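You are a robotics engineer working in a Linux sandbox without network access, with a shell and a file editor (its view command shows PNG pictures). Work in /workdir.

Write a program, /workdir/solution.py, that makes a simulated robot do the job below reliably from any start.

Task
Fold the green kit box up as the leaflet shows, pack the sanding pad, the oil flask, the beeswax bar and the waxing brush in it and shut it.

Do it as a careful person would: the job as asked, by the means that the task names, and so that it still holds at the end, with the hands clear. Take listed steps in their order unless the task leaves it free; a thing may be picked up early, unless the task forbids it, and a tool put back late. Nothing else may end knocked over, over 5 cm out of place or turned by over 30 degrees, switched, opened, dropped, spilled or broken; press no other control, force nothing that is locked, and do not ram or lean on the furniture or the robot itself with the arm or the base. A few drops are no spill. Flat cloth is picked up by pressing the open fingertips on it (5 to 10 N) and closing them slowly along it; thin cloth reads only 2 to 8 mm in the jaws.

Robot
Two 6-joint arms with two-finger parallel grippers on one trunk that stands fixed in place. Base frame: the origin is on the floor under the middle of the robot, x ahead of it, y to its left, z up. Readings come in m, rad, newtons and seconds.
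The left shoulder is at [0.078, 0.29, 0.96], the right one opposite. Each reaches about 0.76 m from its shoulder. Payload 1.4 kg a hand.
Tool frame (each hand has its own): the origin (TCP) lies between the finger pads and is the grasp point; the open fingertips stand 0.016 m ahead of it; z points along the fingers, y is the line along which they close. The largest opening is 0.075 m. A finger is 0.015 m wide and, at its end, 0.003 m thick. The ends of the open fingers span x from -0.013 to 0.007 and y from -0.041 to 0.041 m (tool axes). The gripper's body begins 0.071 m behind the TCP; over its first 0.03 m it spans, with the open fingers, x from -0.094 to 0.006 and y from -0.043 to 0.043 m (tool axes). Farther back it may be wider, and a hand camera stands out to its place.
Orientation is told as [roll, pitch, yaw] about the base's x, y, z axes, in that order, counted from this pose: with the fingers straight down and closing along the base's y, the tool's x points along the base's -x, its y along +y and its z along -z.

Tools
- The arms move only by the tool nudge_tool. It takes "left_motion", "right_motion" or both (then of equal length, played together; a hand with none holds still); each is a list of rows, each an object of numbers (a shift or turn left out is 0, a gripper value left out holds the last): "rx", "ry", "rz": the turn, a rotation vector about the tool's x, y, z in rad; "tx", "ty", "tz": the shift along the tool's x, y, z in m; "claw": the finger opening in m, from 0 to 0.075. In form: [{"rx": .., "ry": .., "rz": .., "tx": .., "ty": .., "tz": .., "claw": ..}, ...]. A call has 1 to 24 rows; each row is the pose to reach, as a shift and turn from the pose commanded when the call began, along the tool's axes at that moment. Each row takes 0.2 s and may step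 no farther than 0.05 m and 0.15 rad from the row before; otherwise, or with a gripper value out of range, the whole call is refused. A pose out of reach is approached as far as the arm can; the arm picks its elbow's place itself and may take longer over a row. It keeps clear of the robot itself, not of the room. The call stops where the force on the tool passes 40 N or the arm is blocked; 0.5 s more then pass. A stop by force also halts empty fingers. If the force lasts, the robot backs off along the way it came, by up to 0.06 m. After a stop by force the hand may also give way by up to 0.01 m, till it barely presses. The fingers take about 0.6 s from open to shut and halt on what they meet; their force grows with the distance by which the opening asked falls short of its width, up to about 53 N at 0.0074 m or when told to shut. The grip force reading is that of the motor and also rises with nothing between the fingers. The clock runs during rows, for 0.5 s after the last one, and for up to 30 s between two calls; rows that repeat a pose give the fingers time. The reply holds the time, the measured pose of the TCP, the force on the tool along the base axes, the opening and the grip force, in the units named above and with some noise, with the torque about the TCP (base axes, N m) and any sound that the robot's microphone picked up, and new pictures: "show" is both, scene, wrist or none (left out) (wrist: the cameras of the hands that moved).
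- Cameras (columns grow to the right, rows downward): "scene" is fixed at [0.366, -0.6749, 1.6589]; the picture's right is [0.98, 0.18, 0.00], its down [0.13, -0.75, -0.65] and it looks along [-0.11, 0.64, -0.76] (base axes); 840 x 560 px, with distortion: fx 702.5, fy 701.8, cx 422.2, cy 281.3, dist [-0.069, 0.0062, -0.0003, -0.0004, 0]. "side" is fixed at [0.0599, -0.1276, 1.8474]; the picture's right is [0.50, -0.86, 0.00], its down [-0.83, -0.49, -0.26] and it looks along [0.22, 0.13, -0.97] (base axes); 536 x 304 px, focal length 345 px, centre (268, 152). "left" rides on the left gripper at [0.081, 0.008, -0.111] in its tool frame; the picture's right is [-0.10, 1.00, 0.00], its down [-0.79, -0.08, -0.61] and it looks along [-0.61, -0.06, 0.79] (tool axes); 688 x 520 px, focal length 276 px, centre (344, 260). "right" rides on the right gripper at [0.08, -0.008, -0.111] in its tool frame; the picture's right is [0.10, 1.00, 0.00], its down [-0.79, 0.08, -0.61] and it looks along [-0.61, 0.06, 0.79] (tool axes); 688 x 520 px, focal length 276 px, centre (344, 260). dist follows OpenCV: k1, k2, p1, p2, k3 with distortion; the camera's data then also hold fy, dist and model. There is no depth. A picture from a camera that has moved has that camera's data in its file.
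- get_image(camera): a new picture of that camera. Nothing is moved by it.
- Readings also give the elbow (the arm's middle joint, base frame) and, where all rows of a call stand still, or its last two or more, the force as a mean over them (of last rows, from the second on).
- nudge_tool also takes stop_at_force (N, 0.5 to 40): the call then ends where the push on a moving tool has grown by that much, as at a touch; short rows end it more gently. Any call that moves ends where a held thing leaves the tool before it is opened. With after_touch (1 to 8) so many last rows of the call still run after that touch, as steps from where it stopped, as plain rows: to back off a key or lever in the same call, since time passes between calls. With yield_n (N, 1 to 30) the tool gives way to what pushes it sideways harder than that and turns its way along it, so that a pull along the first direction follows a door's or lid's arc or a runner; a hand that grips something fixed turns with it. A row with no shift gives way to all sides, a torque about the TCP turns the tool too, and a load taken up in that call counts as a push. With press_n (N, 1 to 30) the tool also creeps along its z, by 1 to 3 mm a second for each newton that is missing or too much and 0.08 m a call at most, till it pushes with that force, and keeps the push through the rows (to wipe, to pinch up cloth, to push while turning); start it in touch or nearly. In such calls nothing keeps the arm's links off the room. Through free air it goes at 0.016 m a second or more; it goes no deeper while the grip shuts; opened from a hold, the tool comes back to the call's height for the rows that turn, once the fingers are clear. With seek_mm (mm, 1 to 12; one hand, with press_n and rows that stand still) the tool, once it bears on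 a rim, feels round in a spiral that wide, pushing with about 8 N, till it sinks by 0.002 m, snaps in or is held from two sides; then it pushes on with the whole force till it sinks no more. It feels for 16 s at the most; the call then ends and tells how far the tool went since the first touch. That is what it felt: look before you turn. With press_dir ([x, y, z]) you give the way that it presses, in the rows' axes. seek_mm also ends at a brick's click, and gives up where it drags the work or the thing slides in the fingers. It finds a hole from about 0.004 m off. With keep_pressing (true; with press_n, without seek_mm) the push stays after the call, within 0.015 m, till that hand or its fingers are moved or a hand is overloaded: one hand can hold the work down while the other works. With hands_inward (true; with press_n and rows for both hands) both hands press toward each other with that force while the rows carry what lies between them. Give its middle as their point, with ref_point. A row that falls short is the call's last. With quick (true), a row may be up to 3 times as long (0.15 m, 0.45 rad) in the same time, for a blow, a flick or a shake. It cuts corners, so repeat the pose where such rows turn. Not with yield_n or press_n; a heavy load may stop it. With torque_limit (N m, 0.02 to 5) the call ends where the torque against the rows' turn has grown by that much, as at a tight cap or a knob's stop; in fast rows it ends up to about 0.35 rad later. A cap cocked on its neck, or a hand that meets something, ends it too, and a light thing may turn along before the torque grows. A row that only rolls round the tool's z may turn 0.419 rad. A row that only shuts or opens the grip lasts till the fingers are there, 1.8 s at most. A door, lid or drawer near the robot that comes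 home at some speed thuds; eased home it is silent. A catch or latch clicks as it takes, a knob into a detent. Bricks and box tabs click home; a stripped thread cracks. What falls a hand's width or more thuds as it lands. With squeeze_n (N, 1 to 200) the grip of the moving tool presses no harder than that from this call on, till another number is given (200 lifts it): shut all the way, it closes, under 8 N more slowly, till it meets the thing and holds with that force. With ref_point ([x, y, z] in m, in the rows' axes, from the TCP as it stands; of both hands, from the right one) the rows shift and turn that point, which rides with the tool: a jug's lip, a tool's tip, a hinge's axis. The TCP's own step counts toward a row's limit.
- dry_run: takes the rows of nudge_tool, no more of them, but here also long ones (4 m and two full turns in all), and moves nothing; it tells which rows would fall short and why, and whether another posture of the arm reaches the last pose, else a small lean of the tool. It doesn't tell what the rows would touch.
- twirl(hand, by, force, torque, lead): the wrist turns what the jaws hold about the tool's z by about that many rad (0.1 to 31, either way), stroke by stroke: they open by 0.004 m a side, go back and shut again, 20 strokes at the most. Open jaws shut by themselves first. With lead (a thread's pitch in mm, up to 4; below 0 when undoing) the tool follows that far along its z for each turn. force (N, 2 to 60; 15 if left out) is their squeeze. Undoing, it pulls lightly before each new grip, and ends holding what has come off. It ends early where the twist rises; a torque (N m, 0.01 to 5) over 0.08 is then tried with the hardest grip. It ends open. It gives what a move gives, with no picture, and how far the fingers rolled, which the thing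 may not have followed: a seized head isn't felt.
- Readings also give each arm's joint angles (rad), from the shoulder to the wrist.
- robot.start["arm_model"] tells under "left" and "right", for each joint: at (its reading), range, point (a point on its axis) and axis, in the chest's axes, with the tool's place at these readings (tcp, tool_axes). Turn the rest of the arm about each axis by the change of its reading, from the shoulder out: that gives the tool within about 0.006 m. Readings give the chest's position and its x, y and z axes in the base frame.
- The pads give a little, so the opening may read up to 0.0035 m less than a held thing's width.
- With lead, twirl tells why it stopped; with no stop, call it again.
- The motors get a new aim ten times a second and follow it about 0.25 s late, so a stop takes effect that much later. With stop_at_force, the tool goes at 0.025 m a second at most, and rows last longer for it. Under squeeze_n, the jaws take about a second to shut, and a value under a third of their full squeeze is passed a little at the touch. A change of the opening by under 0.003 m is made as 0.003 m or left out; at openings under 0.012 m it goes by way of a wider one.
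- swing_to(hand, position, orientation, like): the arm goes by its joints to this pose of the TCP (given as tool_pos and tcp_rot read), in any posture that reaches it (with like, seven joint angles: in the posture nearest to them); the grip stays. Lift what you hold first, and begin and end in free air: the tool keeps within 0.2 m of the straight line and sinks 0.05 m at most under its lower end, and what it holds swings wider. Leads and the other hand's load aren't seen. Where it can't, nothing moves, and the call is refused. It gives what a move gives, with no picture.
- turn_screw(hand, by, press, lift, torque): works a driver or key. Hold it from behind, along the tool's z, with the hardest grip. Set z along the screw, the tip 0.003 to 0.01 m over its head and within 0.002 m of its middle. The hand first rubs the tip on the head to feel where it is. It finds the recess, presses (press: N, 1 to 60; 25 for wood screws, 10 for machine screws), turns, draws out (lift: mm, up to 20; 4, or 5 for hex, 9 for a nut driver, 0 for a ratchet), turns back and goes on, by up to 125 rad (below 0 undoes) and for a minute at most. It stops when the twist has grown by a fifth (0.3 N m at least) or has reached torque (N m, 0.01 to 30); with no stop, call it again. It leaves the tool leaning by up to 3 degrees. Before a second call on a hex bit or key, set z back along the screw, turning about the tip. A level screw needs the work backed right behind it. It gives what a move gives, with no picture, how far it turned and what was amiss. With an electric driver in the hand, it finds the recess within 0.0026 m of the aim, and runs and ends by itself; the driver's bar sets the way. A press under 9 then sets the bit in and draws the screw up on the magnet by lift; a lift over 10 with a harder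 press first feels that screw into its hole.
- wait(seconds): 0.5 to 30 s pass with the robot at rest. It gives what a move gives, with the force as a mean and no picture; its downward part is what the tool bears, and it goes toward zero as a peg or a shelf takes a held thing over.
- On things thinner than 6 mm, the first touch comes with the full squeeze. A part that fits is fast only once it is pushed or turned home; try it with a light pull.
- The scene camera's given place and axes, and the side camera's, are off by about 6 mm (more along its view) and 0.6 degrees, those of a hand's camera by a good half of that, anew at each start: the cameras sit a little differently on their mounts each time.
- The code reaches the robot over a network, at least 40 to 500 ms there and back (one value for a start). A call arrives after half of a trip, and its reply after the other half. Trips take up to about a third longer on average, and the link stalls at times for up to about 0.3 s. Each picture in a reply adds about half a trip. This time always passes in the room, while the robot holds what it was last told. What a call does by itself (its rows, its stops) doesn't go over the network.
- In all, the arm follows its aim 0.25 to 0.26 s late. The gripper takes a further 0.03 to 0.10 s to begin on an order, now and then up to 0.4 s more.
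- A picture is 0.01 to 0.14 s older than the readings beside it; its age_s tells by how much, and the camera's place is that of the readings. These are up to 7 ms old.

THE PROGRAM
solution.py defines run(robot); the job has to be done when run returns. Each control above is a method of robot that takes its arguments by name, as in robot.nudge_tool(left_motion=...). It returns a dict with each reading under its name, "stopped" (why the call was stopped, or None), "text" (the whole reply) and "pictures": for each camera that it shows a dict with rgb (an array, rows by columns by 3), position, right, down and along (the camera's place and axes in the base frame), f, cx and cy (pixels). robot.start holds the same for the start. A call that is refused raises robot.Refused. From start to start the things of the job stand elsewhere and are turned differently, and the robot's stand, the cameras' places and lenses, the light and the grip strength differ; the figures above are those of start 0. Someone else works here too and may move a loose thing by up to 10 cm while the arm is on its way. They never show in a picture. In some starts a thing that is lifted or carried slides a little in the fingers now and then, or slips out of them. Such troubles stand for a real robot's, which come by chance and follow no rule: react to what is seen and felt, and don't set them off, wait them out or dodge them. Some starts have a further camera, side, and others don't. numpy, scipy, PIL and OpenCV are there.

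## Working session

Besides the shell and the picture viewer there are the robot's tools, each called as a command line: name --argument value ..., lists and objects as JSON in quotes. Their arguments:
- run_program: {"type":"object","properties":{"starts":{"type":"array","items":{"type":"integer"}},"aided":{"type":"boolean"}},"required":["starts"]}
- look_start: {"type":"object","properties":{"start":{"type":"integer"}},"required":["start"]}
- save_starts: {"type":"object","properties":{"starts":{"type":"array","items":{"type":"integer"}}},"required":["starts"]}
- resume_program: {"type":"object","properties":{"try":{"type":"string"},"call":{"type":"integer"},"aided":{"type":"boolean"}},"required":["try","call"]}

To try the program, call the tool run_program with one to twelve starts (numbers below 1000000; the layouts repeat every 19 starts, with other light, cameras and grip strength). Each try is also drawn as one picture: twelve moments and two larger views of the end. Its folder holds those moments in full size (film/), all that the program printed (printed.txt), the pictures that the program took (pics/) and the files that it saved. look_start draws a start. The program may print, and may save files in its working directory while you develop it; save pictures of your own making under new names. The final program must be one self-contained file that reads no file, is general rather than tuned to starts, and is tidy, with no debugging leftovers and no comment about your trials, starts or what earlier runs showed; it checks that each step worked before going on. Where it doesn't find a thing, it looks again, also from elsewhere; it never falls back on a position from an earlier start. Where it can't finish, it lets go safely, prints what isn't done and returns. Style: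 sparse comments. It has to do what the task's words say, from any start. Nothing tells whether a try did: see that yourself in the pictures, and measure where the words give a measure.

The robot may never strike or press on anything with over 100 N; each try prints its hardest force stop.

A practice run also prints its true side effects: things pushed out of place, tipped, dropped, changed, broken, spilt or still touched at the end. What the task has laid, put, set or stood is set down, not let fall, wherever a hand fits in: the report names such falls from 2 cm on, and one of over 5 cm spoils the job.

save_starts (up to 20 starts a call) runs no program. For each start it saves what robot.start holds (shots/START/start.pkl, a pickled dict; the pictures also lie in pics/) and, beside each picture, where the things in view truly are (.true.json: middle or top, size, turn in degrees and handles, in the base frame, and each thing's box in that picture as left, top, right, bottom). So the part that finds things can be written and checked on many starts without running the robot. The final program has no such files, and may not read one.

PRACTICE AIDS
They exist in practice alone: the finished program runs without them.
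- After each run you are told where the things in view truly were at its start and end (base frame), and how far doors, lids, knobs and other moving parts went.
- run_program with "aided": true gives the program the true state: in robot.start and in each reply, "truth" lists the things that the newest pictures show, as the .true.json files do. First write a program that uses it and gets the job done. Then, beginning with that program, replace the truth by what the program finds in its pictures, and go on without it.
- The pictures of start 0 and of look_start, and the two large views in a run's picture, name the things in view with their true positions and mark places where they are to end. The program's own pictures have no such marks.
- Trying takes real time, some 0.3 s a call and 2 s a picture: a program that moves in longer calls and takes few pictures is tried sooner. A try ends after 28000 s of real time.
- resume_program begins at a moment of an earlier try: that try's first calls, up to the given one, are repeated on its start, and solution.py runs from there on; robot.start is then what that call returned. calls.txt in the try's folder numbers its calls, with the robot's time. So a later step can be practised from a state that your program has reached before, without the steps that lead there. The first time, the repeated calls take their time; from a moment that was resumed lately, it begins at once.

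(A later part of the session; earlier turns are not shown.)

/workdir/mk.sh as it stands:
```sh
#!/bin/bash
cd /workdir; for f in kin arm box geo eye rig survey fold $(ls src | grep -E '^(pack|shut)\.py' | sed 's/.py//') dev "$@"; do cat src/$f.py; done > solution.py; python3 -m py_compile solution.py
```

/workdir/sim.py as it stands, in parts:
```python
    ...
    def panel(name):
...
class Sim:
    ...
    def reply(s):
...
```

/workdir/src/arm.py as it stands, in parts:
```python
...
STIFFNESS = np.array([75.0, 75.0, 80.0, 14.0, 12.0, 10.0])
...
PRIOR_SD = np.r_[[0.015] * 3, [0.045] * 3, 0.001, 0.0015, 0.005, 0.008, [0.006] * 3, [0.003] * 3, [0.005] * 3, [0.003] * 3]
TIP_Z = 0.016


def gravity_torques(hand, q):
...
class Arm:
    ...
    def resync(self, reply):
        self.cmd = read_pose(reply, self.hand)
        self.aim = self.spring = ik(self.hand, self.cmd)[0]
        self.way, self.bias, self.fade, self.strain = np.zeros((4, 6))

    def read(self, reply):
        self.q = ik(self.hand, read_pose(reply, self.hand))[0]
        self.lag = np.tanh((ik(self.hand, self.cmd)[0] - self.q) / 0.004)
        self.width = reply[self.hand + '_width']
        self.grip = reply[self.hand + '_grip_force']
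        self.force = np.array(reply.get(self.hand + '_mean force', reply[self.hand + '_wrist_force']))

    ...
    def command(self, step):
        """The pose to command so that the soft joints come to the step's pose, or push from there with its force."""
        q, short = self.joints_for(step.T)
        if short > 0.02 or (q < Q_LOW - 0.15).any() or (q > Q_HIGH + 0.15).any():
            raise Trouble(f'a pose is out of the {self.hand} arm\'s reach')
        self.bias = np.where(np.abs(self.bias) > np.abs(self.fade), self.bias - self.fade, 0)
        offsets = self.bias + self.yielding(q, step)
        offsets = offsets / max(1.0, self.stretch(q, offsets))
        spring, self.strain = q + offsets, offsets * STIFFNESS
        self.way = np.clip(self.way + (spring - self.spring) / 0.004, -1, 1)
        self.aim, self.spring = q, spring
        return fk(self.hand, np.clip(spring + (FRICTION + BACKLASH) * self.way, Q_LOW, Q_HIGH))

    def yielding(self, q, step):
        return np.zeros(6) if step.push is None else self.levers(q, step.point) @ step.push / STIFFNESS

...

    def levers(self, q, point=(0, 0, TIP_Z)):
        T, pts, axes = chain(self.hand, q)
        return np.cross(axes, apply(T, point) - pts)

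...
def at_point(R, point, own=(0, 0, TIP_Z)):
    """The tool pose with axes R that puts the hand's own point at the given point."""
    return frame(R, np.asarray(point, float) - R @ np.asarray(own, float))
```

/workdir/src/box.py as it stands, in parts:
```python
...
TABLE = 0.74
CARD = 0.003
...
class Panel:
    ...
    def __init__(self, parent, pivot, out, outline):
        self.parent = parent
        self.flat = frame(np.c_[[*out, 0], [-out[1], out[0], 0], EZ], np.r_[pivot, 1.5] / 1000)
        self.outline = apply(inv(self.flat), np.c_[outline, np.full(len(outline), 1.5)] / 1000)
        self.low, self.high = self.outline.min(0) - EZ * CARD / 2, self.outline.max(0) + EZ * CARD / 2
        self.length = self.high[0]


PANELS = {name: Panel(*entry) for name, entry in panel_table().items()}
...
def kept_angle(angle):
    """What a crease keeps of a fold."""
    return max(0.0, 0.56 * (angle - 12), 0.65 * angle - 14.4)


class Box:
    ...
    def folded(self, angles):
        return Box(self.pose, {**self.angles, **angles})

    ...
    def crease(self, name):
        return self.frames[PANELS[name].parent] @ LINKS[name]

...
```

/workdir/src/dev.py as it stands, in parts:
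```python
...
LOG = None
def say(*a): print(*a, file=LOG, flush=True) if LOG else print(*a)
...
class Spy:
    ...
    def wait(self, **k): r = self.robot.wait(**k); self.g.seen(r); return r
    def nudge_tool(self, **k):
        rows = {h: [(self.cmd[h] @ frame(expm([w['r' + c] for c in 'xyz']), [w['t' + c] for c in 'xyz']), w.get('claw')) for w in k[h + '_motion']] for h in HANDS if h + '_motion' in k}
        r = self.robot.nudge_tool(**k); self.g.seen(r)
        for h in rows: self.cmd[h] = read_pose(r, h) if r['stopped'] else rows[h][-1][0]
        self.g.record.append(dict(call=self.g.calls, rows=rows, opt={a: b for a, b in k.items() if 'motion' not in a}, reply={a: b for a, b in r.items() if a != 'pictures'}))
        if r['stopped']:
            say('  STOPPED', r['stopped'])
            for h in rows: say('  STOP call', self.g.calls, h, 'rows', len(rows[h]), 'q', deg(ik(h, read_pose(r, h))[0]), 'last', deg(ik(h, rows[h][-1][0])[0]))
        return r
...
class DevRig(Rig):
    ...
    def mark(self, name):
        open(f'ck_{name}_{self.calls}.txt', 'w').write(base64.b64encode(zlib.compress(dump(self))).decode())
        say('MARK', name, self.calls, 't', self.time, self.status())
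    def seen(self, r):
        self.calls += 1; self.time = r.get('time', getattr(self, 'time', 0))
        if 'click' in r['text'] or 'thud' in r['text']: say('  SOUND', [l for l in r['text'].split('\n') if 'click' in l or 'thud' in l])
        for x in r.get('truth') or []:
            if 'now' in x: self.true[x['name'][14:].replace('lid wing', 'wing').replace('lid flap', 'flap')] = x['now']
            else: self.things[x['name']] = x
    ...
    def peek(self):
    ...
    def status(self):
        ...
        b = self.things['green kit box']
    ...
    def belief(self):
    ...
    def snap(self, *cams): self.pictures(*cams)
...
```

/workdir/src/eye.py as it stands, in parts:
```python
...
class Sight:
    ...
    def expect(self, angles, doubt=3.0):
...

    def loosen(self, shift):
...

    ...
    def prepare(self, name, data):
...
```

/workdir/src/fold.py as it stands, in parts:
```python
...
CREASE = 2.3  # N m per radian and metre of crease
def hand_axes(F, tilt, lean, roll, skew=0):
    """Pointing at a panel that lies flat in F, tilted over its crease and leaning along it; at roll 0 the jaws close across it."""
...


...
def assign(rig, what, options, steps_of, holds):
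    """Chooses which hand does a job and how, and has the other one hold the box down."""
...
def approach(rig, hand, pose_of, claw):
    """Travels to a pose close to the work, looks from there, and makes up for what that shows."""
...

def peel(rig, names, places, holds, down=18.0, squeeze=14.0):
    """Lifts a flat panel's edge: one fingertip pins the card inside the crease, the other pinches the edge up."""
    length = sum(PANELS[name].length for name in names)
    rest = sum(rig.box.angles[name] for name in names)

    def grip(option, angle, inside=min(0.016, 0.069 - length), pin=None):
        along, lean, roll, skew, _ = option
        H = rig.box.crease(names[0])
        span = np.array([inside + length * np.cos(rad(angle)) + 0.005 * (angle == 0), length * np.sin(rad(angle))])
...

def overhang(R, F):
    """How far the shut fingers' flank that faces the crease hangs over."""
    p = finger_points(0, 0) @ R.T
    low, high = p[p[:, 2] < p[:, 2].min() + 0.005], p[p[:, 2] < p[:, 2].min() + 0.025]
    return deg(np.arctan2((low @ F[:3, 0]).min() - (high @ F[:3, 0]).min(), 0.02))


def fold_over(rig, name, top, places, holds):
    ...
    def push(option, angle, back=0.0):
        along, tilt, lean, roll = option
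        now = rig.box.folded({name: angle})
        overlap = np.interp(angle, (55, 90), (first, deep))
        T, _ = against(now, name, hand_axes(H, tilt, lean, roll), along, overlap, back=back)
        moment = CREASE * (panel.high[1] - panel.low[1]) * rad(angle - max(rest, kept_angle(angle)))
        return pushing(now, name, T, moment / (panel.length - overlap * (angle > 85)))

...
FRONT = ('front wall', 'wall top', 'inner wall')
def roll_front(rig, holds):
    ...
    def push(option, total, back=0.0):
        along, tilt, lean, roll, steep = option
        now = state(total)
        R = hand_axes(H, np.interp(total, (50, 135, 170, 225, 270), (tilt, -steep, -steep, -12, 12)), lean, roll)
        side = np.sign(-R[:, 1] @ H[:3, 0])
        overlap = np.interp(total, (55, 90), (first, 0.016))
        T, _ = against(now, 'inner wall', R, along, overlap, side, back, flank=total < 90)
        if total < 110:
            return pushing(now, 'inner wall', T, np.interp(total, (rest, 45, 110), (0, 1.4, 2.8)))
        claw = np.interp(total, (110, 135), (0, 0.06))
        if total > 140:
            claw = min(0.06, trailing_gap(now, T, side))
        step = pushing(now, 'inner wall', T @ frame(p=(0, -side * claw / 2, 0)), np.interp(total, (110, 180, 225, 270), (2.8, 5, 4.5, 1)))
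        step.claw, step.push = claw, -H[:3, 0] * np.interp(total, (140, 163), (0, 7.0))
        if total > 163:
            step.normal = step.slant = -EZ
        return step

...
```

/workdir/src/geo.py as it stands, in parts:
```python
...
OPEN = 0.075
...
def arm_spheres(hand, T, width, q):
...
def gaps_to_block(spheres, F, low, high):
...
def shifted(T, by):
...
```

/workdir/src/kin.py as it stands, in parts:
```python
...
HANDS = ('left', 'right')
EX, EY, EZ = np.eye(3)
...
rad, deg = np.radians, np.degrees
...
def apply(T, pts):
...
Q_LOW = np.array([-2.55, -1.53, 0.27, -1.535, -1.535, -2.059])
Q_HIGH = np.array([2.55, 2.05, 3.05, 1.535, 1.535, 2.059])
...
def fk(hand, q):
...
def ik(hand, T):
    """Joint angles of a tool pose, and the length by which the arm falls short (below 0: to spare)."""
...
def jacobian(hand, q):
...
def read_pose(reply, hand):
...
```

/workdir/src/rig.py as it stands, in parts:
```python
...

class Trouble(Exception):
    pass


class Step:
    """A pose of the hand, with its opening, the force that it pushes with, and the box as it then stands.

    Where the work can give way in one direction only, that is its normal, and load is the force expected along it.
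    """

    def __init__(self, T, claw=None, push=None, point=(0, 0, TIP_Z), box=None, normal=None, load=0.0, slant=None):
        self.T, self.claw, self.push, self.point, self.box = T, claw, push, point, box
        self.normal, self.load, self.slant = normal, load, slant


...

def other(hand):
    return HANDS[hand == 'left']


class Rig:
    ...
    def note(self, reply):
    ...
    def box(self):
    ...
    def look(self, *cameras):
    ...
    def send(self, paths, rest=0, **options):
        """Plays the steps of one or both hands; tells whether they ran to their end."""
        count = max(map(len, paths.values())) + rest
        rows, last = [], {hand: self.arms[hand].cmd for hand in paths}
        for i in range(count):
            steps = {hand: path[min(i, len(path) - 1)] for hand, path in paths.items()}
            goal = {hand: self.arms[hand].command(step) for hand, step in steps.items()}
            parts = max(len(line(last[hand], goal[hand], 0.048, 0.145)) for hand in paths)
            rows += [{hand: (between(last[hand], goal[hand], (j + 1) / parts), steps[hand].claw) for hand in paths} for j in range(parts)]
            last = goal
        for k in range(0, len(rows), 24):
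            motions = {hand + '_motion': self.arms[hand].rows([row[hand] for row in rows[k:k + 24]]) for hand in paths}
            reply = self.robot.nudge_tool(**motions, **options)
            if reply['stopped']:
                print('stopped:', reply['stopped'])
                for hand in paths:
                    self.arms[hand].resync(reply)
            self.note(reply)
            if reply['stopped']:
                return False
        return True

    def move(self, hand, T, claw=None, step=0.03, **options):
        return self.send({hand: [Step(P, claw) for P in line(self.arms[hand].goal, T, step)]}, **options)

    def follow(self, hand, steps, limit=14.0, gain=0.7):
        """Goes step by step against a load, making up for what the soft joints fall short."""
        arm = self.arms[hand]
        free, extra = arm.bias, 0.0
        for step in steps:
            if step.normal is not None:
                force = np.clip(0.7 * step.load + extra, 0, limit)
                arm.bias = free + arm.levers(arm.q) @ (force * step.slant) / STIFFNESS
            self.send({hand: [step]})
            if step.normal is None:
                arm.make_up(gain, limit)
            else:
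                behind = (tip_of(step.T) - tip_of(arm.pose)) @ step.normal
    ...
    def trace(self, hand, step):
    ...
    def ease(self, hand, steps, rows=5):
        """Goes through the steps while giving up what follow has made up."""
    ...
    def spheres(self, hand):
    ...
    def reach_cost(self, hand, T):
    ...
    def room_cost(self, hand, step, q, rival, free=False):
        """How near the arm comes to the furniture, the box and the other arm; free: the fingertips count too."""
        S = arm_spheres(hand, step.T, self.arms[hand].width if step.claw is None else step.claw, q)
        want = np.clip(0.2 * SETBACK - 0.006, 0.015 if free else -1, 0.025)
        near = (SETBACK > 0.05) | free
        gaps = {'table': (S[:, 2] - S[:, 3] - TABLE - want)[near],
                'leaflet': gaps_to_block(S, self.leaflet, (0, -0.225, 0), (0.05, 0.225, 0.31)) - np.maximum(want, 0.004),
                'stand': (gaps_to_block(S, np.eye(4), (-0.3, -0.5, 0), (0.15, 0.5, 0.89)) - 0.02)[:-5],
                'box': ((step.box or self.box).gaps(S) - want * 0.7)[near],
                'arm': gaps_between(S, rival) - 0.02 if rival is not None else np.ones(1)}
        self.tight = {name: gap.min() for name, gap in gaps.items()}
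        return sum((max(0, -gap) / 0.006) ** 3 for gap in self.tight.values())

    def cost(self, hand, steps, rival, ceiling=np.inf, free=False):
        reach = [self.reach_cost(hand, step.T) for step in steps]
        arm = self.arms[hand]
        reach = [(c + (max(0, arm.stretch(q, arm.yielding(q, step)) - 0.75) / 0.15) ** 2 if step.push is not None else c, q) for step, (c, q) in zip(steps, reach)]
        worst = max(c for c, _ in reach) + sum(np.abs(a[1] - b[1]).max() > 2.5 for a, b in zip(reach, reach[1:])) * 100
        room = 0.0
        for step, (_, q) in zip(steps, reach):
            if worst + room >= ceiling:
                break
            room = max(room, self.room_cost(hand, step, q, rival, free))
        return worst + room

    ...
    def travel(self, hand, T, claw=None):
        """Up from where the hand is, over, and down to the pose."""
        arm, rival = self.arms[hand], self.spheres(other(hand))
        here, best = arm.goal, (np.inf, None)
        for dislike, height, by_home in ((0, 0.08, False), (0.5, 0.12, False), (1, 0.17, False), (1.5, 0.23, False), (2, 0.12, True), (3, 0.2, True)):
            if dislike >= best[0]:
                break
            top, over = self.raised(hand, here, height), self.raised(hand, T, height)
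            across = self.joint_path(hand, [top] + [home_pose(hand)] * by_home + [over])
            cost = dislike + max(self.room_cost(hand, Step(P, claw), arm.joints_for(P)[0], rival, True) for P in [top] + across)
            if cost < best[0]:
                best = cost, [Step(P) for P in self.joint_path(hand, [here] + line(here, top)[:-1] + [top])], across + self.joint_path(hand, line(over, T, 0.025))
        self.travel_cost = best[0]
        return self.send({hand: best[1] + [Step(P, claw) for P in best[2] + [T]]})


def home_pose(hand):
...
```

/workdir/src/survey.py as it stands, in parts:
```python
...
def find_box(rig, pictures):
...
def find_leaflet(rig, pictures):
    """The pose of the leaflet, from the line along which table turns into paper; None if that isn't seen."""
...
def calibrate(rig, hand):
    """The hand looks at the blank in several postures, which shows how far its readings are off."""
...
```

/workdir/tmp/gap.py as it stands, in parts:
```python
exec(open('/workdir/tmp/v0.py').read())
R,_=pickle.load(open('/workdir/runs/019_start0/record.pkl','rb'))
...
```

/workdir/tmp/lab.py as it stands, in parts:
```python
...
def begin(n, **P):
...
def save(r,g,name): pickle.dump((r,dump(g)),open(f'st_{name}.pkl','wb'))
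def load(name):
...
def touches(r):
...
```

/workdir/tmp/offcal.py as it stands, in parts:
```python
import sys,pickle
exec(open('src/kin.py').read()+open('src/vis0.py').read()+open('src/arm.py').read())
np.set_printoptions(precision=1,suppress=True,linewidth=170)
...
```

resume_program --try "019_start15" --call 26 --aided true

```text
start 15: the program ran to its end; ended at 134 s after 231 calls; force stops 0; side effects: none; picture: runs/020_start15/film.png
truly, at the start (base frame, m): green kit box middle [0.437, 0.067, 0.741], turned 166.0 degrees; sanding pad middle [0.413, -0.312, 0.749], turned 79.0 degrees; green kit box inside top [0.437, 0.066, 0.743], turned 166.0 degrees; oil flask middle [0.683, -0.333, 0.749], turned 162.0 degrees; beeswax bar middle [0.541, -0.334, 0.749], turned 72.0 degrees; waxing brush middle [0.314, -0.339, 0.749], turned -85.0 degrees; green kit box right back ear middle [0.298, -0.001, 0.741], turned to 0.0 degrees (shut 90.0, open 0.0); green kit box right lid wing middle [0.285, -0.1, 0.741], turned to 0.0 degrees (shut 90.0, open 0.0); green kit box right side middle [0.322, 0.096, 0.741], turned to 0.0 degrees (shut 90.0, open 0.0); green kit box lid flap middle [0.368, -0.211, 0.741], turned to 0.0 degrees (shut 90.0, open 0.0); green kit box back wall middle [0.413, -0.031, 0.741], turned to -0.0 degrees (shut 90.0, open 0.0); green kit box lid middle [0.39, -0.123, 0.741], turned to -0.0 degrees (shut 90.0, open 0.0); green kit box right front ear middle [0.347, 0.193, 0.741], turned to -0.0 degrees (shut 90.0, open 0.0); green kit box left lid wing middle [0.493, -0.152, 0.741], turned to 0.0 degrees (shut 90.0, open 0.0); green kit box left back ear middle [0.527, -0.058, 0.741], turned to 0.0 degrees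 (shut 90.0, open 0.0); green kit box front wall middle [0.461, 0.165, 0.741], turned to -0.0 degrees (shut 90.0, open 0.0)
truly, at the end (base frame, m): green kit box middle [0.438, 0.067, 0.741], turned 166.0 degrees; sanding pad middle [0.413, -0.312, 0.749], turned 79.0 degrees; green kit box inside top [0.437, 0.066, 0.743], turned 166.0 degrees; oil flask middle [0.683, -0.333, 0.749], turned 162.0 degrees; beeswax bar middle [0.541, -0.334, 0.749], turned 72.0 degrees; waxing brush middle [0.314, -0.339, 0.749], turned -85.0 degrees; duster middle [0.427, 0.421, 0.759], its own corners [[0.402, 0.458, 0.741], [0.387, 0.369, 0.741], [0.458, 0.407, 0.741], [0.523, 0.457, 0.748]], 21% lying open; green kit box right front ear middle [0.347, 0.193, 0.742], turned to -0.0 degrees (shut 90.0, open 0.0); green kit box lid flap middle [0.368, -0.211, 0.741], turned to -0.0 degrees (shut 90.0, open 0.0); green kit box inner wall middle [0.476, 0.223, 0.742], turned to -0.0 degrees (shut 90.0, open 0.0); green kit box wall top middle [0.469, 0.194, 0.742], turned to 0.0 degrees (shut 90.0, open 0.0); green kit box front wall middle [0.462, 0.165, 0.742], turned to 0.0 degrees (shut 90.0, open 0.0); green kit box right side middle [0.323, 0.096, 0.742], turned to 0.1 degrees (shut 90.0, open 0.0); green kit box lid middle [0.39, -0.123, 0.742], turned to -0.0 degrees (shut 90.0, open 0.0); green kit box right lid wing middle [0.285, -0.1, 0.742], turned to 0.0 degrees (shut 90.0, open 0.0); green kit box left lid wing middle [0.493, -0.152, 0.742], turned to -0.0 degrees (shut 90.0, open 0.0)
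truly, parts that move: green kit box right back ear turns from 90 (shut) to 0 (open) degrees: 0 at the start, 0 to 0.1 on the way, 0.1 at the end; green kit box right lid wing turns from 90 (shut) to 0 (open) degrees: 0 at the start, 0 to 0 on the way, 0 at the end; green kit box right side turns from 90 (shut) to 0 (open) degrees: 0 at the start, 0 to 0.1 on the way, 0.1 at the end; green kit box lid flap turns from 90 (shut) to 0 (open) degrees: 0 at the start, 0 to 0 on the way, -0 at the end; green kit box back wall turns from 90 (shut) to 0 (open) degrees: -0 at the start, -0 to 0.1 on the way, 0 at the end; green kit box lid turns from 90 (shut) to 0 (open) degrees: -0 at the start, -0 to -0 on the way, -0 at the end; green kit box right front ear turns from 90 (shut) to 0 (open) degrees: -0 at the start, -0 to -0 on the way, -0 at the end; green kit box left lid wing turns from 90 (shut) to 0 (open) degrees: 0 at the start, 0 to 0 on the way, -0 at the end
stopped: stopped in row 5 (right hand): the arm was blocked; the commanded pose is now the measured one
TROUBLE a pose is out of the right arm's reach
```

```bash
cd /workdir; cat runs/020_start15/log.txt | cut -c1-160; cat > tmp/dry.py <<'E'
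exec(open('/workdir/tmp/v0.py').read())
import collections,re
D=pickle.load(open('/workdir/runs/020_start15/dry.pkl','rb'))
print(collections.Counter(re.sub(r'[-\d.]+','#',d[3])[:260] for d in D).most_common(6))
E
python3 tmp/dry.py
```

```text
right 46 90 (0, -0.03) 0 off 4 0 [-0.1  0.9 -0.4 -0.5 -0.3 -0.1] [-3.  -1.3  3. ]
right 46 90 (0, -0.03) 6 off 50 8 [-0.1  2.8  1.5  3.4  2.8 -1.5] [-0.1  0.2  7.6]
right 46 90 (0, -0.03) 10 off 75 12 [ 0.   4.2  1.8  6.   4.7 -1.9] [-0.5 -0.1 11.9]
right 46 90 (0, -0.03) 13 off 93 15 [ 0.   5.   2.5  7.3  6.4 -2.3] [-1.2 -1.  14.8]
right 46 90 (0, -0.03) 16 off 110 19 [ 0.2  5.9  2.9  9.3  8.1 -2.9] [-0.9 -0.8 17.9]
right 46 90 (0, -0.03) 19 off 128 22 [ 0.1  7.   3.2 10.9  9.5 -3.3] [-2.1 -1.8 21.1]
right 46 90 (0, -0.03) 22 off 145 25 [ 0.1  7.9  3.5 12.3 10.8 -3.7] [-3.1 -2.8 24.5]
  STOPPED stopped in row 5 (right hand): the arm was blocked; the commanded pose is now the measured one
  STOP call 35 right rows 5 q [ 29.   50.9 107.8 -16.8 -30.3  60.3] last [ 29.3  60.  111.6  -1.  -16.2  55.4]
right 46 90 (0, -0.03) 25 off 0 0 [0. 0. 0. 0. 0. 0.] [-1.7 -1.5 25.7]
TROUBLE a pose is out of the right arm's reach
END 37 134.0  | 0.438 0.067 166
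[('every row is in reach', 101), ("right hand would fall short: row # (row #: the arm would meet the robot's body; short by # m and # rad; no clear posture reaches the last pose from here; it does with the tool turned by [#, #, #] rad about the base axes)", 25), ("left hand would fall short: row # (row #: the arm would meet the robot's body; short by # m and # rad; no clear posture reaches the last pose from here; it does with the tool turned by [#, #, #] rad about the base axes)", 23), ("right hand would fall short: row # (row #: the arm would meet the robot's body; short by # m and # rad; no clear posture reaches the last pose from here)", 20), ("left hand would fall short: row # (row #: the arm would meet the robot's body; short by # m and # rad; no clear posture reaches the last pose from here)", 15), ('right hand would fall short: row #, # (row #: joint # at its end (# is at the shoulder); short by # m and # rad; another posture of the arm reaches the last pose)', 8)]
```

```bash
cd /workdir; cat >> tmp/dry.py <<'E'
D=[d for d in D if 'every row' in d[3] or "meet the robot's body" in d[3] and 'row 2 (' in d[3].replace('row 1, 2','x')]
S=[arm_spheres(h,T,OPEN,ik(h,T)[0])[:-5] for h,T,_,_ in D]; bad=np.array(['every' not in d[3] for d in D]); print(len(D),bad.sum())
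res=[]
for x in (.13,.14,.15,.16,.17):
  for top in (.88,.89,.9,.91):
    for bot in (0,.75,.8,.82,.84,.86):
        g=np.array([gaps_to_block(s,np.eye(4),(-.3,-.5,bot),(x,.5,top)).min() for s in S])
        res.append((round((g[bad].max()-g[~bad].min())*1000),round(g[bad].max()*1000),((~bad)&(g<g[bad].max())).sum(),x,top,bot))
for r in sorted(res)[:6]+[r for r in res if r[3:]==(.15,.89,0)]: print(r)
E
python3 tmp/dry.py | tail -8
```

```text
184 83
(30, 3, np.int64(39), 0.16, 0.89, 0.75)
(30, 3, np.int64(41), 0.16, 0.9, 0.75)
(30, 3, np.int64(43), 0.16, 0.89, 0)
(30, 3, np.int64(45), 0.16, 0.9, 0)
(30, 3, np.int64(45), 0.16, 0.91, 0.75)
(30, 3, np.int64(49), 0.16, 0.91, 0)
(32, 13, np.int64(45), 0.15, 0.89, 0)
```

```bash
cd /workdir; python3 - <<'E'
def sub(f,a,b,n=1):
    s=open(f).read(); assert a in s,(f,a); open(f,'w').write(s.replace(a,b) if n==0 else s.replace(a,b,n))
def cut(f,a,b,new):
    s=open(f).read(); i=s.index(a); j=s.index(b,i) if b else len(s); open(f,'w').write(s[:i]+new+s[j:])
cut('src/arm.py','        offsets = self.bias + self.yielding','        spring, self.strain','''        offsets = self.bias + self.yielding(q, step.push, step.point)
        offsets = offsets / max(1.0, np.abs(offsets).max() / MOST_OFFSET)
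''')
cut('src/arm.py','    def yielding(','    def levers(','''    def yielding(self, q, force, point):
        return self.levers(q, point) @ force / STIFFNESS

    def astray(self, reply):
        """Whether the motors' torques show another aim than the one commanded."""
        torques = jacobian(self.hand, self.q).T @ np.r_[reply[self.hand + '_wrist_force'], reply[self.hand + '_torque']]
        return np.abs(ik(self.hand, self.cmd)[0] - self.q + torques / STIFFNESS).max() > 0.07

''')
sub('src/arm.py','TIP_Z = 0.016\n','TIP_Z = 0.016\nMOST_OFFSET = 0.2  # an arm that lags its aim by much more counts as blocked\n')
cut('src/rig.py','class Trouble','class Step','''class Trouble(Exception):
    pass


class Setback(Trouble):
    pass


''')
sub('src/rig.py','claw=None, push=None, point=(0, 0, TIP_Z), box=None, normal=None, load=0.0, slant=None):','claw=None, push=np.zeros(3), point=(0, 0, TIP_Z), box=None, normal=None, load=0.0, slant=np.zeros(3)):')
cut('src/rig.py',"            if reply['stopped']:\n                print","    def move(",'''            self.note(reply)
            if reply['stopped']:
                self.holder = None
                for arm in self.arms.values():
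                    arm.resync(reply)
                raise Setback(reply['stopped'])
            for hand in paths:
                if self.arms[hand].astray(reply):
                    self.reset(hand)
                    raise Setback(f'the {hand} hand did not go where it was told')

    def reset(self, hand):
        """Brings the arm's aim back to where the hand is."""
        target = np.array(self.reply[hand + '_tool_pos']) + 0.01 * EZ, self.reply[hand + '_tcp_rot']
        self.note(self.robot.swing_to(hand=hand, position=list(map(float, target[0])), orientation=list(map(float, target[1])), like=self.reply[hand + '_joint angles']))
        self.arms[hand].resync({hand + '_tool_pos': target[0], hand + '_tcp_rot': target[1]})
        if self.holder == hand:
            self.holder = None

''')
sub('src/rig.py','"""Plays the steps of one or both hands; tells whether they ran to their end."""','"""Plays the steps of one or both hands."""')
cut('src/rig.py','    def cost(self','        room = 0.0','''    def strain_cost(self, hand, step, q):
        """How near the command for the step's force comes to the most that the joints take, and to the stand."""
        offsets = self.arms[hand].yielding(q, step.push + min(step.load, 14) * step.slant, step.point)
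        if not offsets.any():
            return 0.0
        aim = q + offsets
        over = np.maximum(np.maximum(Q_LOW - aim, aim - Q_HIGH), 0).max()
        return (max(0, np.abs(offsets).max() / MOST_OFFSET - 0.7) / 0.2) ** 2 + (over / 0.05) ** 2 + (max(0, -stand_gap(arm_spheres(hand, fk(hand, aim), OPEN, aim))) / 0.003) ** 3

    def cost(self, hand, steps, rival, ceiling=np.inf, free=False):
        reach = [self.reach_cost(hand, step.T) for step in steps]
        worst = max(c for c, _ in reach) + sum(np.abs(a[1] - b[1]).max() > 2.5 for a, b in zip(reach, reach[1:])) * 100
''')
sub('src/rig.py','room = max(room, self.room_cost(hand, step, q, rival, free))','room = max(room, self.room_cost(hand, step, q, rival, free) + self.strain_cost(hand, step, q))')
sub('src/rig.py',"(gaps_to_block(S, np.eye(4), (-0.3, -0.5, 0), (0.15, 0.5, 0.89)) - 0.02)[:-5],","2 * stand_gap(S),")
sub('src/rig.py','def other(hand):','''def stand_gap(spheres):
    return gaps_to_block(spheres[:-5], np.eye(4), (-0.3, -0.5, 0), (0.15, 0.5, 0.89)).min() - 0.026


def other(hand):''')
sub('src/rig.py','return self.send({hand: best[1]','self.send({hand: best[1]')
sub('src/rig.py','        return self.send({hand: [Step(P, claw)','        self.send({hand: [Step(P, claw)')
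cut('src/fold.py','def peel(','def overhang(','''def peel(rig, names, places, holds, down=12.0, squeeze=11.0):
    """Lifts a low panel's edge: one fingertip rests on the card inside the crease, the other pinches the edge up."""
    length = sum(PANELS[name].length for name in names)
    rest = sum(rig.box.angles[name] for name in names)
    inward = CREASE * PANELS[names[0]].width / len(names) / length

    def grip(option, angle, inside=min(0.016, 0.069 - length), pin=None):
        along, lean, roll, skew, _ = option
        H = rig.box.crease(names[0])
        span = np.array([inside + length * np.cos(rad(angle)) + 0.005 * (angle == 0), length * np.sin(rad(angle))])
        R = hand_axes(H, deg(np.arctan2(span[1], span[0])) - 3, lean, roll, skew)
        width = min(OPEN, np.linalg.norm(span) / np.cos(rad(skew)))
        own = np.array([0.007 if R[2, 0] < -0.02 else -0.003, np.sign(-R[:, 1] @ H[:3, 0]) * width / 2, TIP_Z])
        pin = apply(H, (-inside, along, CARD / 2)) if pin is None else pin
        point = own * [1, np.interp(angle, (0, 6), (0.3, 1)), 1] + R[2] * span[1]
        push = -down * EZ - inward * H[:3, 0] * np.interp(angle, (0, 50), (1, 0.8))
        return Step(at_point(R, pin, own), width, push, point, rig.box.folded({name: (rest + angle) / len(names) for name in names})), own

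    options = [(i * 0.2 + (lean / 25) ** 2 + (skew / 7) ** 2 + ((50 - top) / 12) ** 2, (along, lean, roll, skew, top))
               for (i, along), lean, roll, skew, top in product(enumerate(places), (0, 15, -15, 28, -28, 38, -38), (0, 180), (0, 10, -10, 18, -18), (50, 43, 36, 29))]
    hand, option = assign(rig, 'lift the ' + names[-1], options, lambda o: [grip(o, angle)[0] for angle in (0, o[-1])], holds)
    arm, top = rig.arms[hand], option[-1]
    approach(rig, hand, lambda: shifted(grip(option, 0)[0].T, (0.012 + length * np.sin(rad(rest))) * EZ), grip(option, 0)[0].claw)
    start, own = grip(option, 0)
    rig.follow(hand, [Step(shifted(start.T, z * EZ)) for z in (0.005, 0.003)], limit=3)
    rig.send({hand: [Step(start.T, None, -part * down * EZ, start.point) for part in (0.15, 0.4, 0.7, 1)] + [start]}, rest=1)
    rig.trace(hand, start); rig.snap(hand)
    rig.send({hand: [Step(start.T, 0.0, start.push, start.point)]}, squeeze_n=squeeze)
    rig.trace(hand, start); rig.snap(hand)
    pin = apply(arm.pose, own * [1, arm.width / start.claw, 1])
    pin[2] = TABLE + CARD
    inside = max(0.0, arm.width * np.cos(rad(option[3])) - length + 0.002)
    for angles in np.array_split(np.linspace(0, top, top // 3)[1:], 2):
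        steps = [grip(option, angle, inside, pin)[0] for angle in angles]
        rig.send({hand: [Step(step.T, None, step.push, step.point) for step in steps]})
        rig.trace(hand, steps[-1]); rig.snap(hand)
        if arm.width < length - 0.012:
            break
    last = steps[-1]
    rig.send({hand: [Step(last.T, OPEN, -0.6 * down * EZ, own)] * 2}, squeeze_n=200)
    rig.ease(hand, [Step(last.T, None, -0.3 * down * EZ, own), Step(last.T), Step(shifted(last.T, 0.015 * EZ))])
    rig.sight.expect({name: kept_angle((rest + angles[-1] - 4) / len(names)) for name in names}, 6)
    rig.snap(hand, 'scene')


''')
sub('src/box.py','self.length = self.high[0]','self.length, self.width = self.high[0], self.high[1] - self.low[1]')
sub('src/fold.py','(panel.high[1] - panel.low[1])','panel.width')
sub('src/fold.py',"step.claw, step.push = claw, -H[:3, 0] * np.interp","step.claw, step.push = claw, -H[:3, 0] * np.interp")
sub('src/dev.py',"    def nudge_tool(self, **k):","""    def swing_to(self, **k):
        r = self.robot.swing_to(**k); self.g.seen(r); h = k['hand']; say('  SWING', h, r['stopped'])
        self.cmd[h] = read_pose({h + '_tool_pos': k['position'], h + '_tcp_rot': k['orientation']}, h); return r
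    def nudge_tool(self, **k):""")
sub('src/dev.py',"        if r['stopped']:\n","        if r['stopped']:\n            self.cmd = {h: read_pose(r, h) for h in HANDS}\n")
E
cat > src/p1.py <<'E'

BASE=[('base',s) for s in ((0,-0.03),(0,0.03),(0,-0.05),(0,0.05),(0,0))]
def opening(g):
    if not g.blind:
        P=[g.sight.prepare(c,d) for c,d in g.robot.start['pictures'].items()]
        say('found', find_box(g,P), g.belief(), g.status()); g.leaflet=find_leaflet(g,P)
    for h in HANDS: g.travel(h, home_pose(h))
    g.look('scene','side')
    for h in HANDS: calibrate(g,h); g.travel(h, home_pose(h))
    g.mark('cal')
def until(g,done,op,*a,n=4):
    for k in range(n):
        if done(): return
        try: op(g,*a)
        except Setback as e: say('SETBACK',e); g.sight.loosen(0.01)
        g.snap('scene',*[h for h in HANDS if h!=g.holder]); g.peek(); say('=>',g.status())
    if not done(): raise Trouble('gave up')
def sides(g):
    for name in sorted(('right side','left side'), key=lambda n: -g.box.frames[n][0,3]):
        until(g,lambda: g.box.angles[name]>14, peel,[name],[0,0.03,-0.03,0.055,-0.055],BASE)
        until(g,lambda: g.box.angles[name]>70, fold_over,name,155,[0,0.03,-0.03,0.05,-0.05],BASE,n=2)
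    g.mark('sides')
def ears(g,end,holds=BASE):
    for name in (f'right {end} ear',f'left {end} ear'): until(g,lambda: g.box.angles[name]>72, fold_ear,name,holds,n=2)
    g.mark(end+'ears')
def front(g):
    until(g,lambda: sum(g.box.angles[n] for n in FRONT)>12, peel,['wall top','inner wall'],[0,0.012,-0.012],BASE)
    g.mark('peeled')
    until(g,lambda: g.box.angles['inner wall']>85, roll_front,BASE,n=1)
    g.mark('tray')
def play(g):
    opening(g); sides(g); ears(g,'front'); front(g)
E
./mk.sh p1
cat > tmp/s2.py <<'E'
exec(open('/workdir/tmp/lab.py').read()); exec(open('/workdir/src/p1.py').read())
for n in sys.argv[1:]:
    r,g=begin(int(n)); t=time.time(); LOG=open(f'log{n}.txt','w')
    g.mark=lambda name: (say('MARK',name,r.d.time,g.status()), g.__dict__.pop('mark'), save(r,g,name+n), setattr(g,'mark',m)); m=g.mark
    try:
        for h in HANDS: g.travel(h, home_pose(h))
        sides(g); ears(g,'front'); front(g)
    except Trouble as e: say('TROUBLE',e); print('TROUBLE',e)
    print(n,round(time.time()-t),round(r.d.time),g.status(),flush=True); touches(r)
E
cd tmp; (python3 s2.py 15 > o1.txt 2>&1 &); python3 s2.py 0; sleep 5; cat o1.txt; grep -v "^  " log0.txt log15.txt | cut -c1-170
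```

```text
TROUBLE gave up
0 81 194 ls=79 rs=46 | 0.388 0.192 184
[('left camera', 'right front ear'), ('left fore', 'right motor'), ('right motor', 'left fore')]
TROUBLE gave up
15 72 228 fw=88 wt=80 iw=82 ls=89 lfe=89 rs=89 rfe=89 | 0.438 0.067 166
[('left finger_-13', 'front wall'), ('left finger_-13', 'left front ear'), ('left finger_-13', 'left side'), ('left finger_-13', 'right front ear'), ('left finger_-36', 'left front ear')]
log0.txt:r lift the left side ((-0.055, -38, 180, -10, 50), ('base', (0, 0.03), 145, 38, 270)) cost 7.1 reach 0.1 {}
log0.txt:=> ls=16 | 0.372 0.184 178
log0.txt:l fold the left side ((0, 5, 0, 0), ('base', (0, -0.03), -164, 28, 270)) cost 3.1 reach 0.0 {'arm': -3}
log0.txt:=> ls=16 | 0.372 0.184 178
log0.txt:l fold the left side ((0, 5, 0, 0), None) cost -0.5 reach 0.0 {'arm': -3}
log0.txt:=> ls=79 | 0.373 0.184 177
log0.txt:r lift the right side ((0.03, 28, 0, 0, 43), ('base', (0, 0.03), 125, 46, 225)) cost 2.5 reach 0.0 {}
log0.txt:=> ls=79 rs=12 | 0.373 0.184 178
log0.txt:r lift the right side ((0.03, 28, 0, 0, 43), None) cost -1.2 reach 0.0 {}
log0.txt:=> ls=79 rs=19 | 0.373 0.184 178
log0.txt:r fold the right side ((0.05, 5, 15, 0), None) cost 0.4 reach 0.0 {'stand': 0}
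log0.txt:=> ls=79 rs=23 | 0.387 0.192 184
log0.txt:r fold the right side ((0.05, 5, 15, 0), None) cost 1.0 reach 0.6 {}
log0.txt:=> ls=79 rs=46 | 0.388 0.192 184
log0.txt:TROUBLE gave up
log15.txt:r lift the left side ((-0.055, -28, 180, 0, 50), ('base', (0, 0.03), 132, 38, 225)) cost 3.1 reach 0.5 {}
log15.txt:=> ls=16 | 0.437 0.066 166
log15.txt:r fold the left side ((-0.05, 5, -42, 90), None) cost 0.6 reach 0.2 {}
log15.txt:=> ls=78 | 0.438 0.067 166
log15.txt:r lift the right side ((0.055, 28, 0, 0, 50), None) cost -1.1 reach 0.0 {}
log15.txt:=> ls=78 rs=16 | 0.438 0.067 166
log15.txt:r fold the right side ((0.03, -5, 30, 0), None) cost -1.1 reach 0.0 {'arm': -1}
log15.txt:=> ls=78 rs=78 | 0.438 0.067 166
log15.txt:MARK sides 99.99999999994834 ls=78 rs=78 | 0.438 0.067 166
log15.txt:l fold the right front ear (((-10, 0), 12, -1), ('base', (0, -0.03), -118, 38, 180)) cost 0.6 reach 0.0 {}
log15.txt:=> ls=78 rs=78 rfe=83 | 0.438 0.067 166
log15.txt:l fold the left front ear (((30, 16), 12, 1), None) cost 3.2 reach 0.0 {}
log15.txt:=> ls=79 lfe=87 rs=78 rfe=83 | 0.438 0.067 166
log15.txt:MARK frontears 148.99999999998334 ls=79 lfe=87 rs=78 rfe=83 | 0.438 0.067 166
log15.txt:l lift the inner wall ((0.012, 15, 0, 0, 43), None) cost -1.7 reach 0.0 {'box': -4, 'arm': -3}
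log15.txt:=> iw=7 ls=79 lfe=87 rs=78 rfe=83 | 0.438 0.068 166
log15.txt:l lift the inner wall ((0.012, 15, 0, 0, 43), None) cost -1.8 reach 0.0 {'box': -4, 'arm': -3}
log15.txt:=> wt=2 iw=11 ls=79 lfe=87 rs=78 rfe=83 | 0.438 0.068 166
log15.txt:MARK peeled 182.20000000014187 wt=2 iw=11 ls=79 lfe=87 rs=78 rfe=83 | 0.438 0.068 166
log15.txt:l fold the front wall ((0, -15, 0, 0, 50), ('base', (0, -0.03), -118, 28, 90)) cost 0.0 reach 0.0 {}
log15.txt:=> fw=88 wt=80 iw=82 ls=89 lfe=89 rs=89 rfe=89 | 0.438 0.067 166
log15.txt:TROUBLE gave up
```

run_program --starts '[15,5,12]' --aided true

```text
start 15: the program ran to its end; ended at 11 s after 6 calls; force stops 0; side effects: none; picture: runs/021_start15/film.png
truly, at the start (base frame, m): green kit box middle [0.437, 0.067, 0.741], turned 166.0 degrees; sanding pad middle [0.413, -0.312, 0.749], turned 79.0 degrees; green kit box inside top [0.437, 0.066, 0.743], turned 166.0 degrees; oil flask middle [0.683, -0.333, 0.749], turned 162.0 degrees; beeswax bar middle [0.541, -0.334, 0.749], turned 72.0 degrees; waxing brush middle [0.314, -0.339, 0.749], turned -85.0 degrees; green kit box right back ear middle [0.298, -0.001, 0.741], turned to 0.0 degrees (shut 90.0, open 0.0); green kit box right lid wing middle [0.285, -0.1, 0.741], turned to 0.0 degrees (shut 90.0, open 0.0); green kit box right side middle [0.322, 0.096, 0.741], turned to 0.0 degrees (shut 90.0, open 0.0); green kit box lid flap middle [0.368, -0.211, 0.741], turned to 0.0 degrees (shut 90.0, open 0.0); green kit box back wall middle [0.413, -0.031, 0.741], turned to -0.0 degrees (shut 90.0, open 0.0); green kit box lid middle [0.39, -0.123, 0.741], turned to -0.0 degrees (shut 90.0, open 0.0); green kit box right front ear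 middle [0.347, 0.193, 0.741], turned to -0.0 degrees (shut 90.0, open 0.0); green kit box left lid wing middle [0.493, -0.152, 0.741], turned to 0.0 degrees (shut 90.0, open 0.0); green kit box left back ear middle [0.527, -0.058, 0.741], turned to 0.0 degrees (shut 90.0, open 0.0); green kit box front wall middle [0.461, 0.165, 0.741], turned to -0.0 degrees (shut 90.0, open 0.0)
truly, at the end (base frame, m): green kit box middle [0.437, 0.067, 0.741], turned 166.0 degrees; sanding pad middle [0.413, -0.312, 0.749], turned 79.0 degrees; green kit box inside top [0.437, 0.066, 0.743], turned 166.0 degrees; oil flask middle [0.683, -0.333, 0.749], turned 162.0 degrees; beeswax bar middle [0.541, -0.334, 0.749], turned 72.0 degrees; waxing brush middle [0.314, -0.339, 0.749], turned -85.0 degrees; green kit box back wall middle [0.413, -0.031, 0.741], turned to -0.0 degrees (shut 90.0, open 0.0); green kit box right side middle [0.322, 0.096, 0.741], turned to 0.0 degrees (shut 90.0, open 0.0); green kit box front wall middle [0.461, 0.165, 0.741], turned to -0.0 degrees (shut 90.0, open 0.0); green kit box right back ear middle [0.298, -0.001, 0.741], turned to 0.0 degrees (shut 90.0, open 0.0); green kit box left side middle [0.552, 0.039, 0.741], turned to -0.0 degrees (shut 90.0, open 0.0); green kit box wall top middle [0.469, 0.194, 0.741], turned to -0.0 degrees (shut 90.0, open 0.0); green kit box left back ear middle [0.527, -0.058, 0.741], turned to 0.0 degrees (shut 90.0, open 0.0); green kit box right front ear middle [0.347, 0.193, 0.741], turned to -0.0 degrees (shut 90.0, open 0.0); green kit box left front ear middle [0.576, 0.136, 0.741], turned to -0.0 degrees (shut 90.0, open 0.0); green kit box lid middle [0.39, -0.123, 0.741], turned to -0.0 degrees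 (shut 90.0, open 0.0)
truly, parts that move: green kit box right back ear turns from 90 (shut) to 0 (open) degrees: 0 at the start, 0 to 0 on the way, 0 at the end; green kit box right lid wing turns from 90 (shut) to 0 (open) degrees: 0 at the start, 0 to 0 on the way, 0 at the end; green kit box right side turns from 90 (shut) to 0 (open) degrees: 0 at the start, 0 to 0 on the way, 0 at the end; green kit box lid flap turns from 90 (shut) to 0 (open) degrees: 0 at the start, 0 to 0 on the way, 0 at the end; green kit box back wall turns from 90 (shut) to 0 (open) degrees: -0 at the start, -0 to -0 on the way, -0 at the end; green kit box lid turns from 90 (shut) to 0 (open) degrees: -0 at the start, -0 to -0 on the way, -0 at the end; green kit box right front ear turns from 90 (shut) to 0 (open) degrees: -0 at the start, -0 to -0 on the way, -0 at the end; green kit box left lid wing turns from 90 (shut) to 0 (open) degrees: 0 at the start, 0 to 0 on the way, 0 at the end
TROUBLE the left hand did not go where it was told

start 5: the program ran to its end; ended at 6 s after 2 calls; force stops 0; side effects: none; picture: runs/021_start5/film.png
truly, at the start (base frame, m): green kit box middle [0.353, 0.142, 0.741], turned -154.0 degrees; sanding pad middle [0.322, -0.219, 0.749], turned -75.0 degrees; green kit box inside top [0.353, 0.14, 0.743], turned -154.0 degrees; oil flask middle [0.504, -0.224, 0.749], turned 3.0 degrees; beeswax bar middle [0.629, -0.2, 0.749], turned 66.0 degrees; waxing brush middle [0.276, -0.141, 0.749], turned -10.0 degrees; green kit box back wall middle [0.397, 0.052, 0.741], turned to -0.0 degrees (shut 90.0, open 0.0); green kit box right side middle [0.247, 0.09, 0.741], turned to -0.0 degrees (shut 90.0, open 0.0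); green kit box right back ear middle [0.291, 0.0, 0.741], turned to 0.0 degrees (shut 90.0, open 0.0); green kit box right lid wing middle [0.345, -0.084, 0.741], turned to 0.0 degrees (shut 90.0, open 0.0); green kit box front wall middle [0.308, 0.232, 0.741], turned to -0.0 degrees (shut 90.0, open 0.0); green kit box right front ear middle [0.203, 0.18, 0.741], turned to -0.0 degrees (shut 90.0, open 0.0); green kit box lid flap middle [0.479, -0.116, 0.741], turned to 0.0 degrees (shut 90.0, open 0.0); green kit box lid middle [0.439, -0.034, 0.741], turned to -0.0 degrees (shut 90.0, open 0.0); green kit box left side middle [0.459, 0.194, 0.741], turned to 0.0 degrees (shut 90.0, open 0.0); green kit box wall top middle [0.295, 0.259, 0.741], turned to -0.0 degrees (shut 90.0, open 0.0)
truly, at the end (base frame, m): green kit box middle [0.353, 0.142, 0.741], turned -154.0 degrees; sanding pad middle [0.322, -0.219, 0.749], turned -75.0 degrees; green kit box inside top [0.353, 0.14, 0.743], turned -154.0 degrees; oil flask middle [0.504, -0.224, 0.749], turned 3.0 degrees; beeswax bar middle [0.629, -0.2, 0.749], turned 66.0 degrees; waxing brush middle [0.276, -0.141, 0.749], turned -10.0 degrees; green kit box inner wall middle [0.282, 0.286, 0.741], turned to -0.0 degrees (shut 90.0, open 0.0); green kit box wall top middle [0.295, 0.259, 0.741], turned to -0.0 degrees (shut 90.0, open 0.0); green kit box front wall middle [0.308, 0.232, 0.741], turned to -0.0 degrees (shut 90.0, open 0.0); green kit box left front ear middle [0.414, 0.284, 0.741], turned to -0.0 degrees (shut 90.0, open 0.0); green kit box right lid wing middle [0.345, -0.084, 0.741], turned to 0.0 degrees (shut 90.0, open 0.0); green kit box lid flap middle [0.479, -0.116, 0.741], turned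 to 0.0 degrees (shut 90.0, open 0.0); duster middle [0.377, 0.521, 0.759], its own corners [[0.352, 0.558, 0.741], [0.337, 0.469, 0.741], [0.408, 0.507, 0.741], [0.473, 0.557, 0.748]], 21% lying open; green kit box left side middle [0.459, 0.194, 0.741], turned to 0.0 degrees (shut 90.0, open 0.0); green kit box right front ear middle [0.203, 0.18, 0.741], turned to -0.0 degrees (shut 90.0, open 0.0); green kit box lid middle [0.439, -0.034, 0.741], turned to -0.0 degrees (shut 90.0, open 0.0)
truly, parts that move: green kit box back wall turns from 90 (shut) to 0 (open) degrees: -0 at the start, -0 to -0 on the way, -0 at the end; green kit box right side turns from 90 (shut) to 0 (open) degrees: -0 at the start, -0 to -0 on the way, -0 at the end; green kit box right back ear turns from 90 (shut) to 0 (open) degrees: 0 at the start, 0 to 0 on the way, 0 at the end; green kit box right lid wing turns from 90 (shut) to 0 (open) degrees: 0 at the start, 0 to 0 on the way, 0 at the end; green kit box front wall turns from 90 (shut) to 0 (open) degrees: -0 at the start, -0 to -0 on the way, -0 at the end; green kit box right front ear turns from 90 (shut) to 0 (open) degrees: -0 at the start, -0 to -0 on the way, -0 at the end; green kit box lid flap turns from 90 (shut) to 0 (open) degrees: 0 at the start, 0 to 0 on the way, 0 at the end; green kit box lid turns from 90 (shut) to 0 (open) degrees: -0 at the start, -0 to -0 on the way, -0 at the end
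TROUBLE the left hand did not go where it was told

start 12: the program ran to its end; ended at 10 s after 6 calls; force stops 0; side effects: none; picture: runs/021_start12/film.png
truly, at the start (base frame, m): green kit box middle [0.417, 0.144, 0.741], turned 175.0 degrees; sanding pad middle [0.405, -0.269, 0.749], turned 57.0 degrees; green kit box inside top [0.417, 0.142, 0.743], turned 175.0 degrees; oil flask middle [0.307, -0.324, 0.749], turned 175.0 degrees; beeswax bar middle [0.564, -0.27, 0.749], turned 62.0 degrees; waxing brush middle [0.255, -0.159, 0.749], turned -23.0 degrees; green kit box lid flap middle [0.391, -0.142, 0.741], turned to 0.0 degrees (shut 90.0, open 0.0); green kit box right back ear middle [0.291, 0.055, 0.741], turned to 0.0 degrees (shut 90.0, open 0.0); green kit box right side middle [0.3, 0.155, 0.741], turned to -0.0 degrees (shut 90.0, open 0.0); green kit box right lid wing middle [0.292, -0.045, 0.741], turned to 0.0 degrees (shut 90.0, open 0.0); green kit box lid middle [0.399, -0.052, 0.741], turned to 0.0 degrees (shut 90.0, open 0.0); green kit box back wall middle [0.408, 0.044, 0.741], turned to -0.0 degrees (shut 90.0, open 0.0); green kit box right front ear middle [0.309, 0.254, 0.741], turned to -0.0 degrees (shut 90.0, open 0.0); green kit box left lid wing middle [0.506, -0.065, 0.741], turned to 0.0 degrees (shut 90.0, open 0.0); green kit box front wall middle [0.427, 0.244, 0.741], turned to -0.0 degrees (shut 90.0, open 0.0); green kit box wall top middle [0.429, 0.274, 0.741], turned to -0.0 degrees (shut 90.0, open 0.0)
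truly, at the end (base frame, m): green kit box middle [0.417, 0.144, 0.741], turned 175.0 degrees; sanding pad middle [0.405, -0.269, 0.749], turned 57.0 degrees; green kit box inside top [0.417, 0.142, 0.743], turned 175.0 degrees; oil flask middle [0.307, -0.324, 0.749], turned 175.0 degrees; beeswax bar middle [0.564, -0.27, 0.749], turned 62.0 degrees; waxing brush middle [0.255, -0.159, 0.749], turned -23.0 degrees; green kit box back wall middle [0.408, 0.044, 0.741], turned to -0.0 degrees (shut 90.0, open 0.0); green kit box right side middle [0.3, 0.155, 0.741], turned to -0.0 degrees (shut 90.0, open 0.0); green kit box front wall middle [0.427, 0.244, 0.741], turned to -0.0 degrees (shut 90.0, open 0.0); green kit box right back ear middle [0.291, 0.055, 0.741], turned to 0.0 degrees (shut 90.0, open 0.0); green kit box left side middle [0.535, 0.133, 0.741], turned to -0.0 degrees (shut 90.0, open 0.0); green kit box left back ear middle [0.526, 0.033, 0.741], turned to 0.0 degrees (shut 90.0, open 0.0); green kit box wall top middle [0.429, 0.274, 0.741], turned to -0.0 degrees (shut 90.0, open 0.0); green kit box right front ear middle [0.309, 0.254, 0.741], turned to -0.0 degrees (shut 90.0, open 0.0); green kit box lid middle [0.399, -0.052, 0.741], turned to 0.0 degrees (shut 90.0, open 0.0); green kit box left front ear middle [0.544, 0.233, 0.741], turned to -0.0 degrees (shut 90.0, open 0.0)
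truly, parts that move: green kit box lid flap turns from 90 (shut) to 0 (open) degrees: 0 at the start, 0 to 0 on the way, 0 at the end; green kit box right back ear turns from 90 (shut) to 0 (open) degrees: 0 at the start, 0 to 0 on the way, 0 at the end; green kit box right side turns from 90 (shut) to 0 (open) degrees: -0 at the start, -0 to -0 on the way, -0 at the end; green kit box right lid wing turns from 90 (shut) to 0 (open) degrees: 0 at the start, 0 to 0 on the way, 0 at the end; green kit box lid turns from 90 (shut) to 0 (open) degrees: 0 at the start, 0 to 0 on the way, 0 at the end; green kit box back wall turns from 90 (shut) to 0 (open) degrees: -0 at the start, -0 to -0 on the way, -0 at the end; green kit box right front ear turns from 90 (shut) to 0 (open) degrees: -0 at the start, -0 to -0 on the way, -0 at the end; green kit box left lid wing turns from 90 (shut) to 0 (open) degrees: 0 at the start, 0 to 0 on the way, 0 at the end
TROUBLE the left hand did not go where it was told
```

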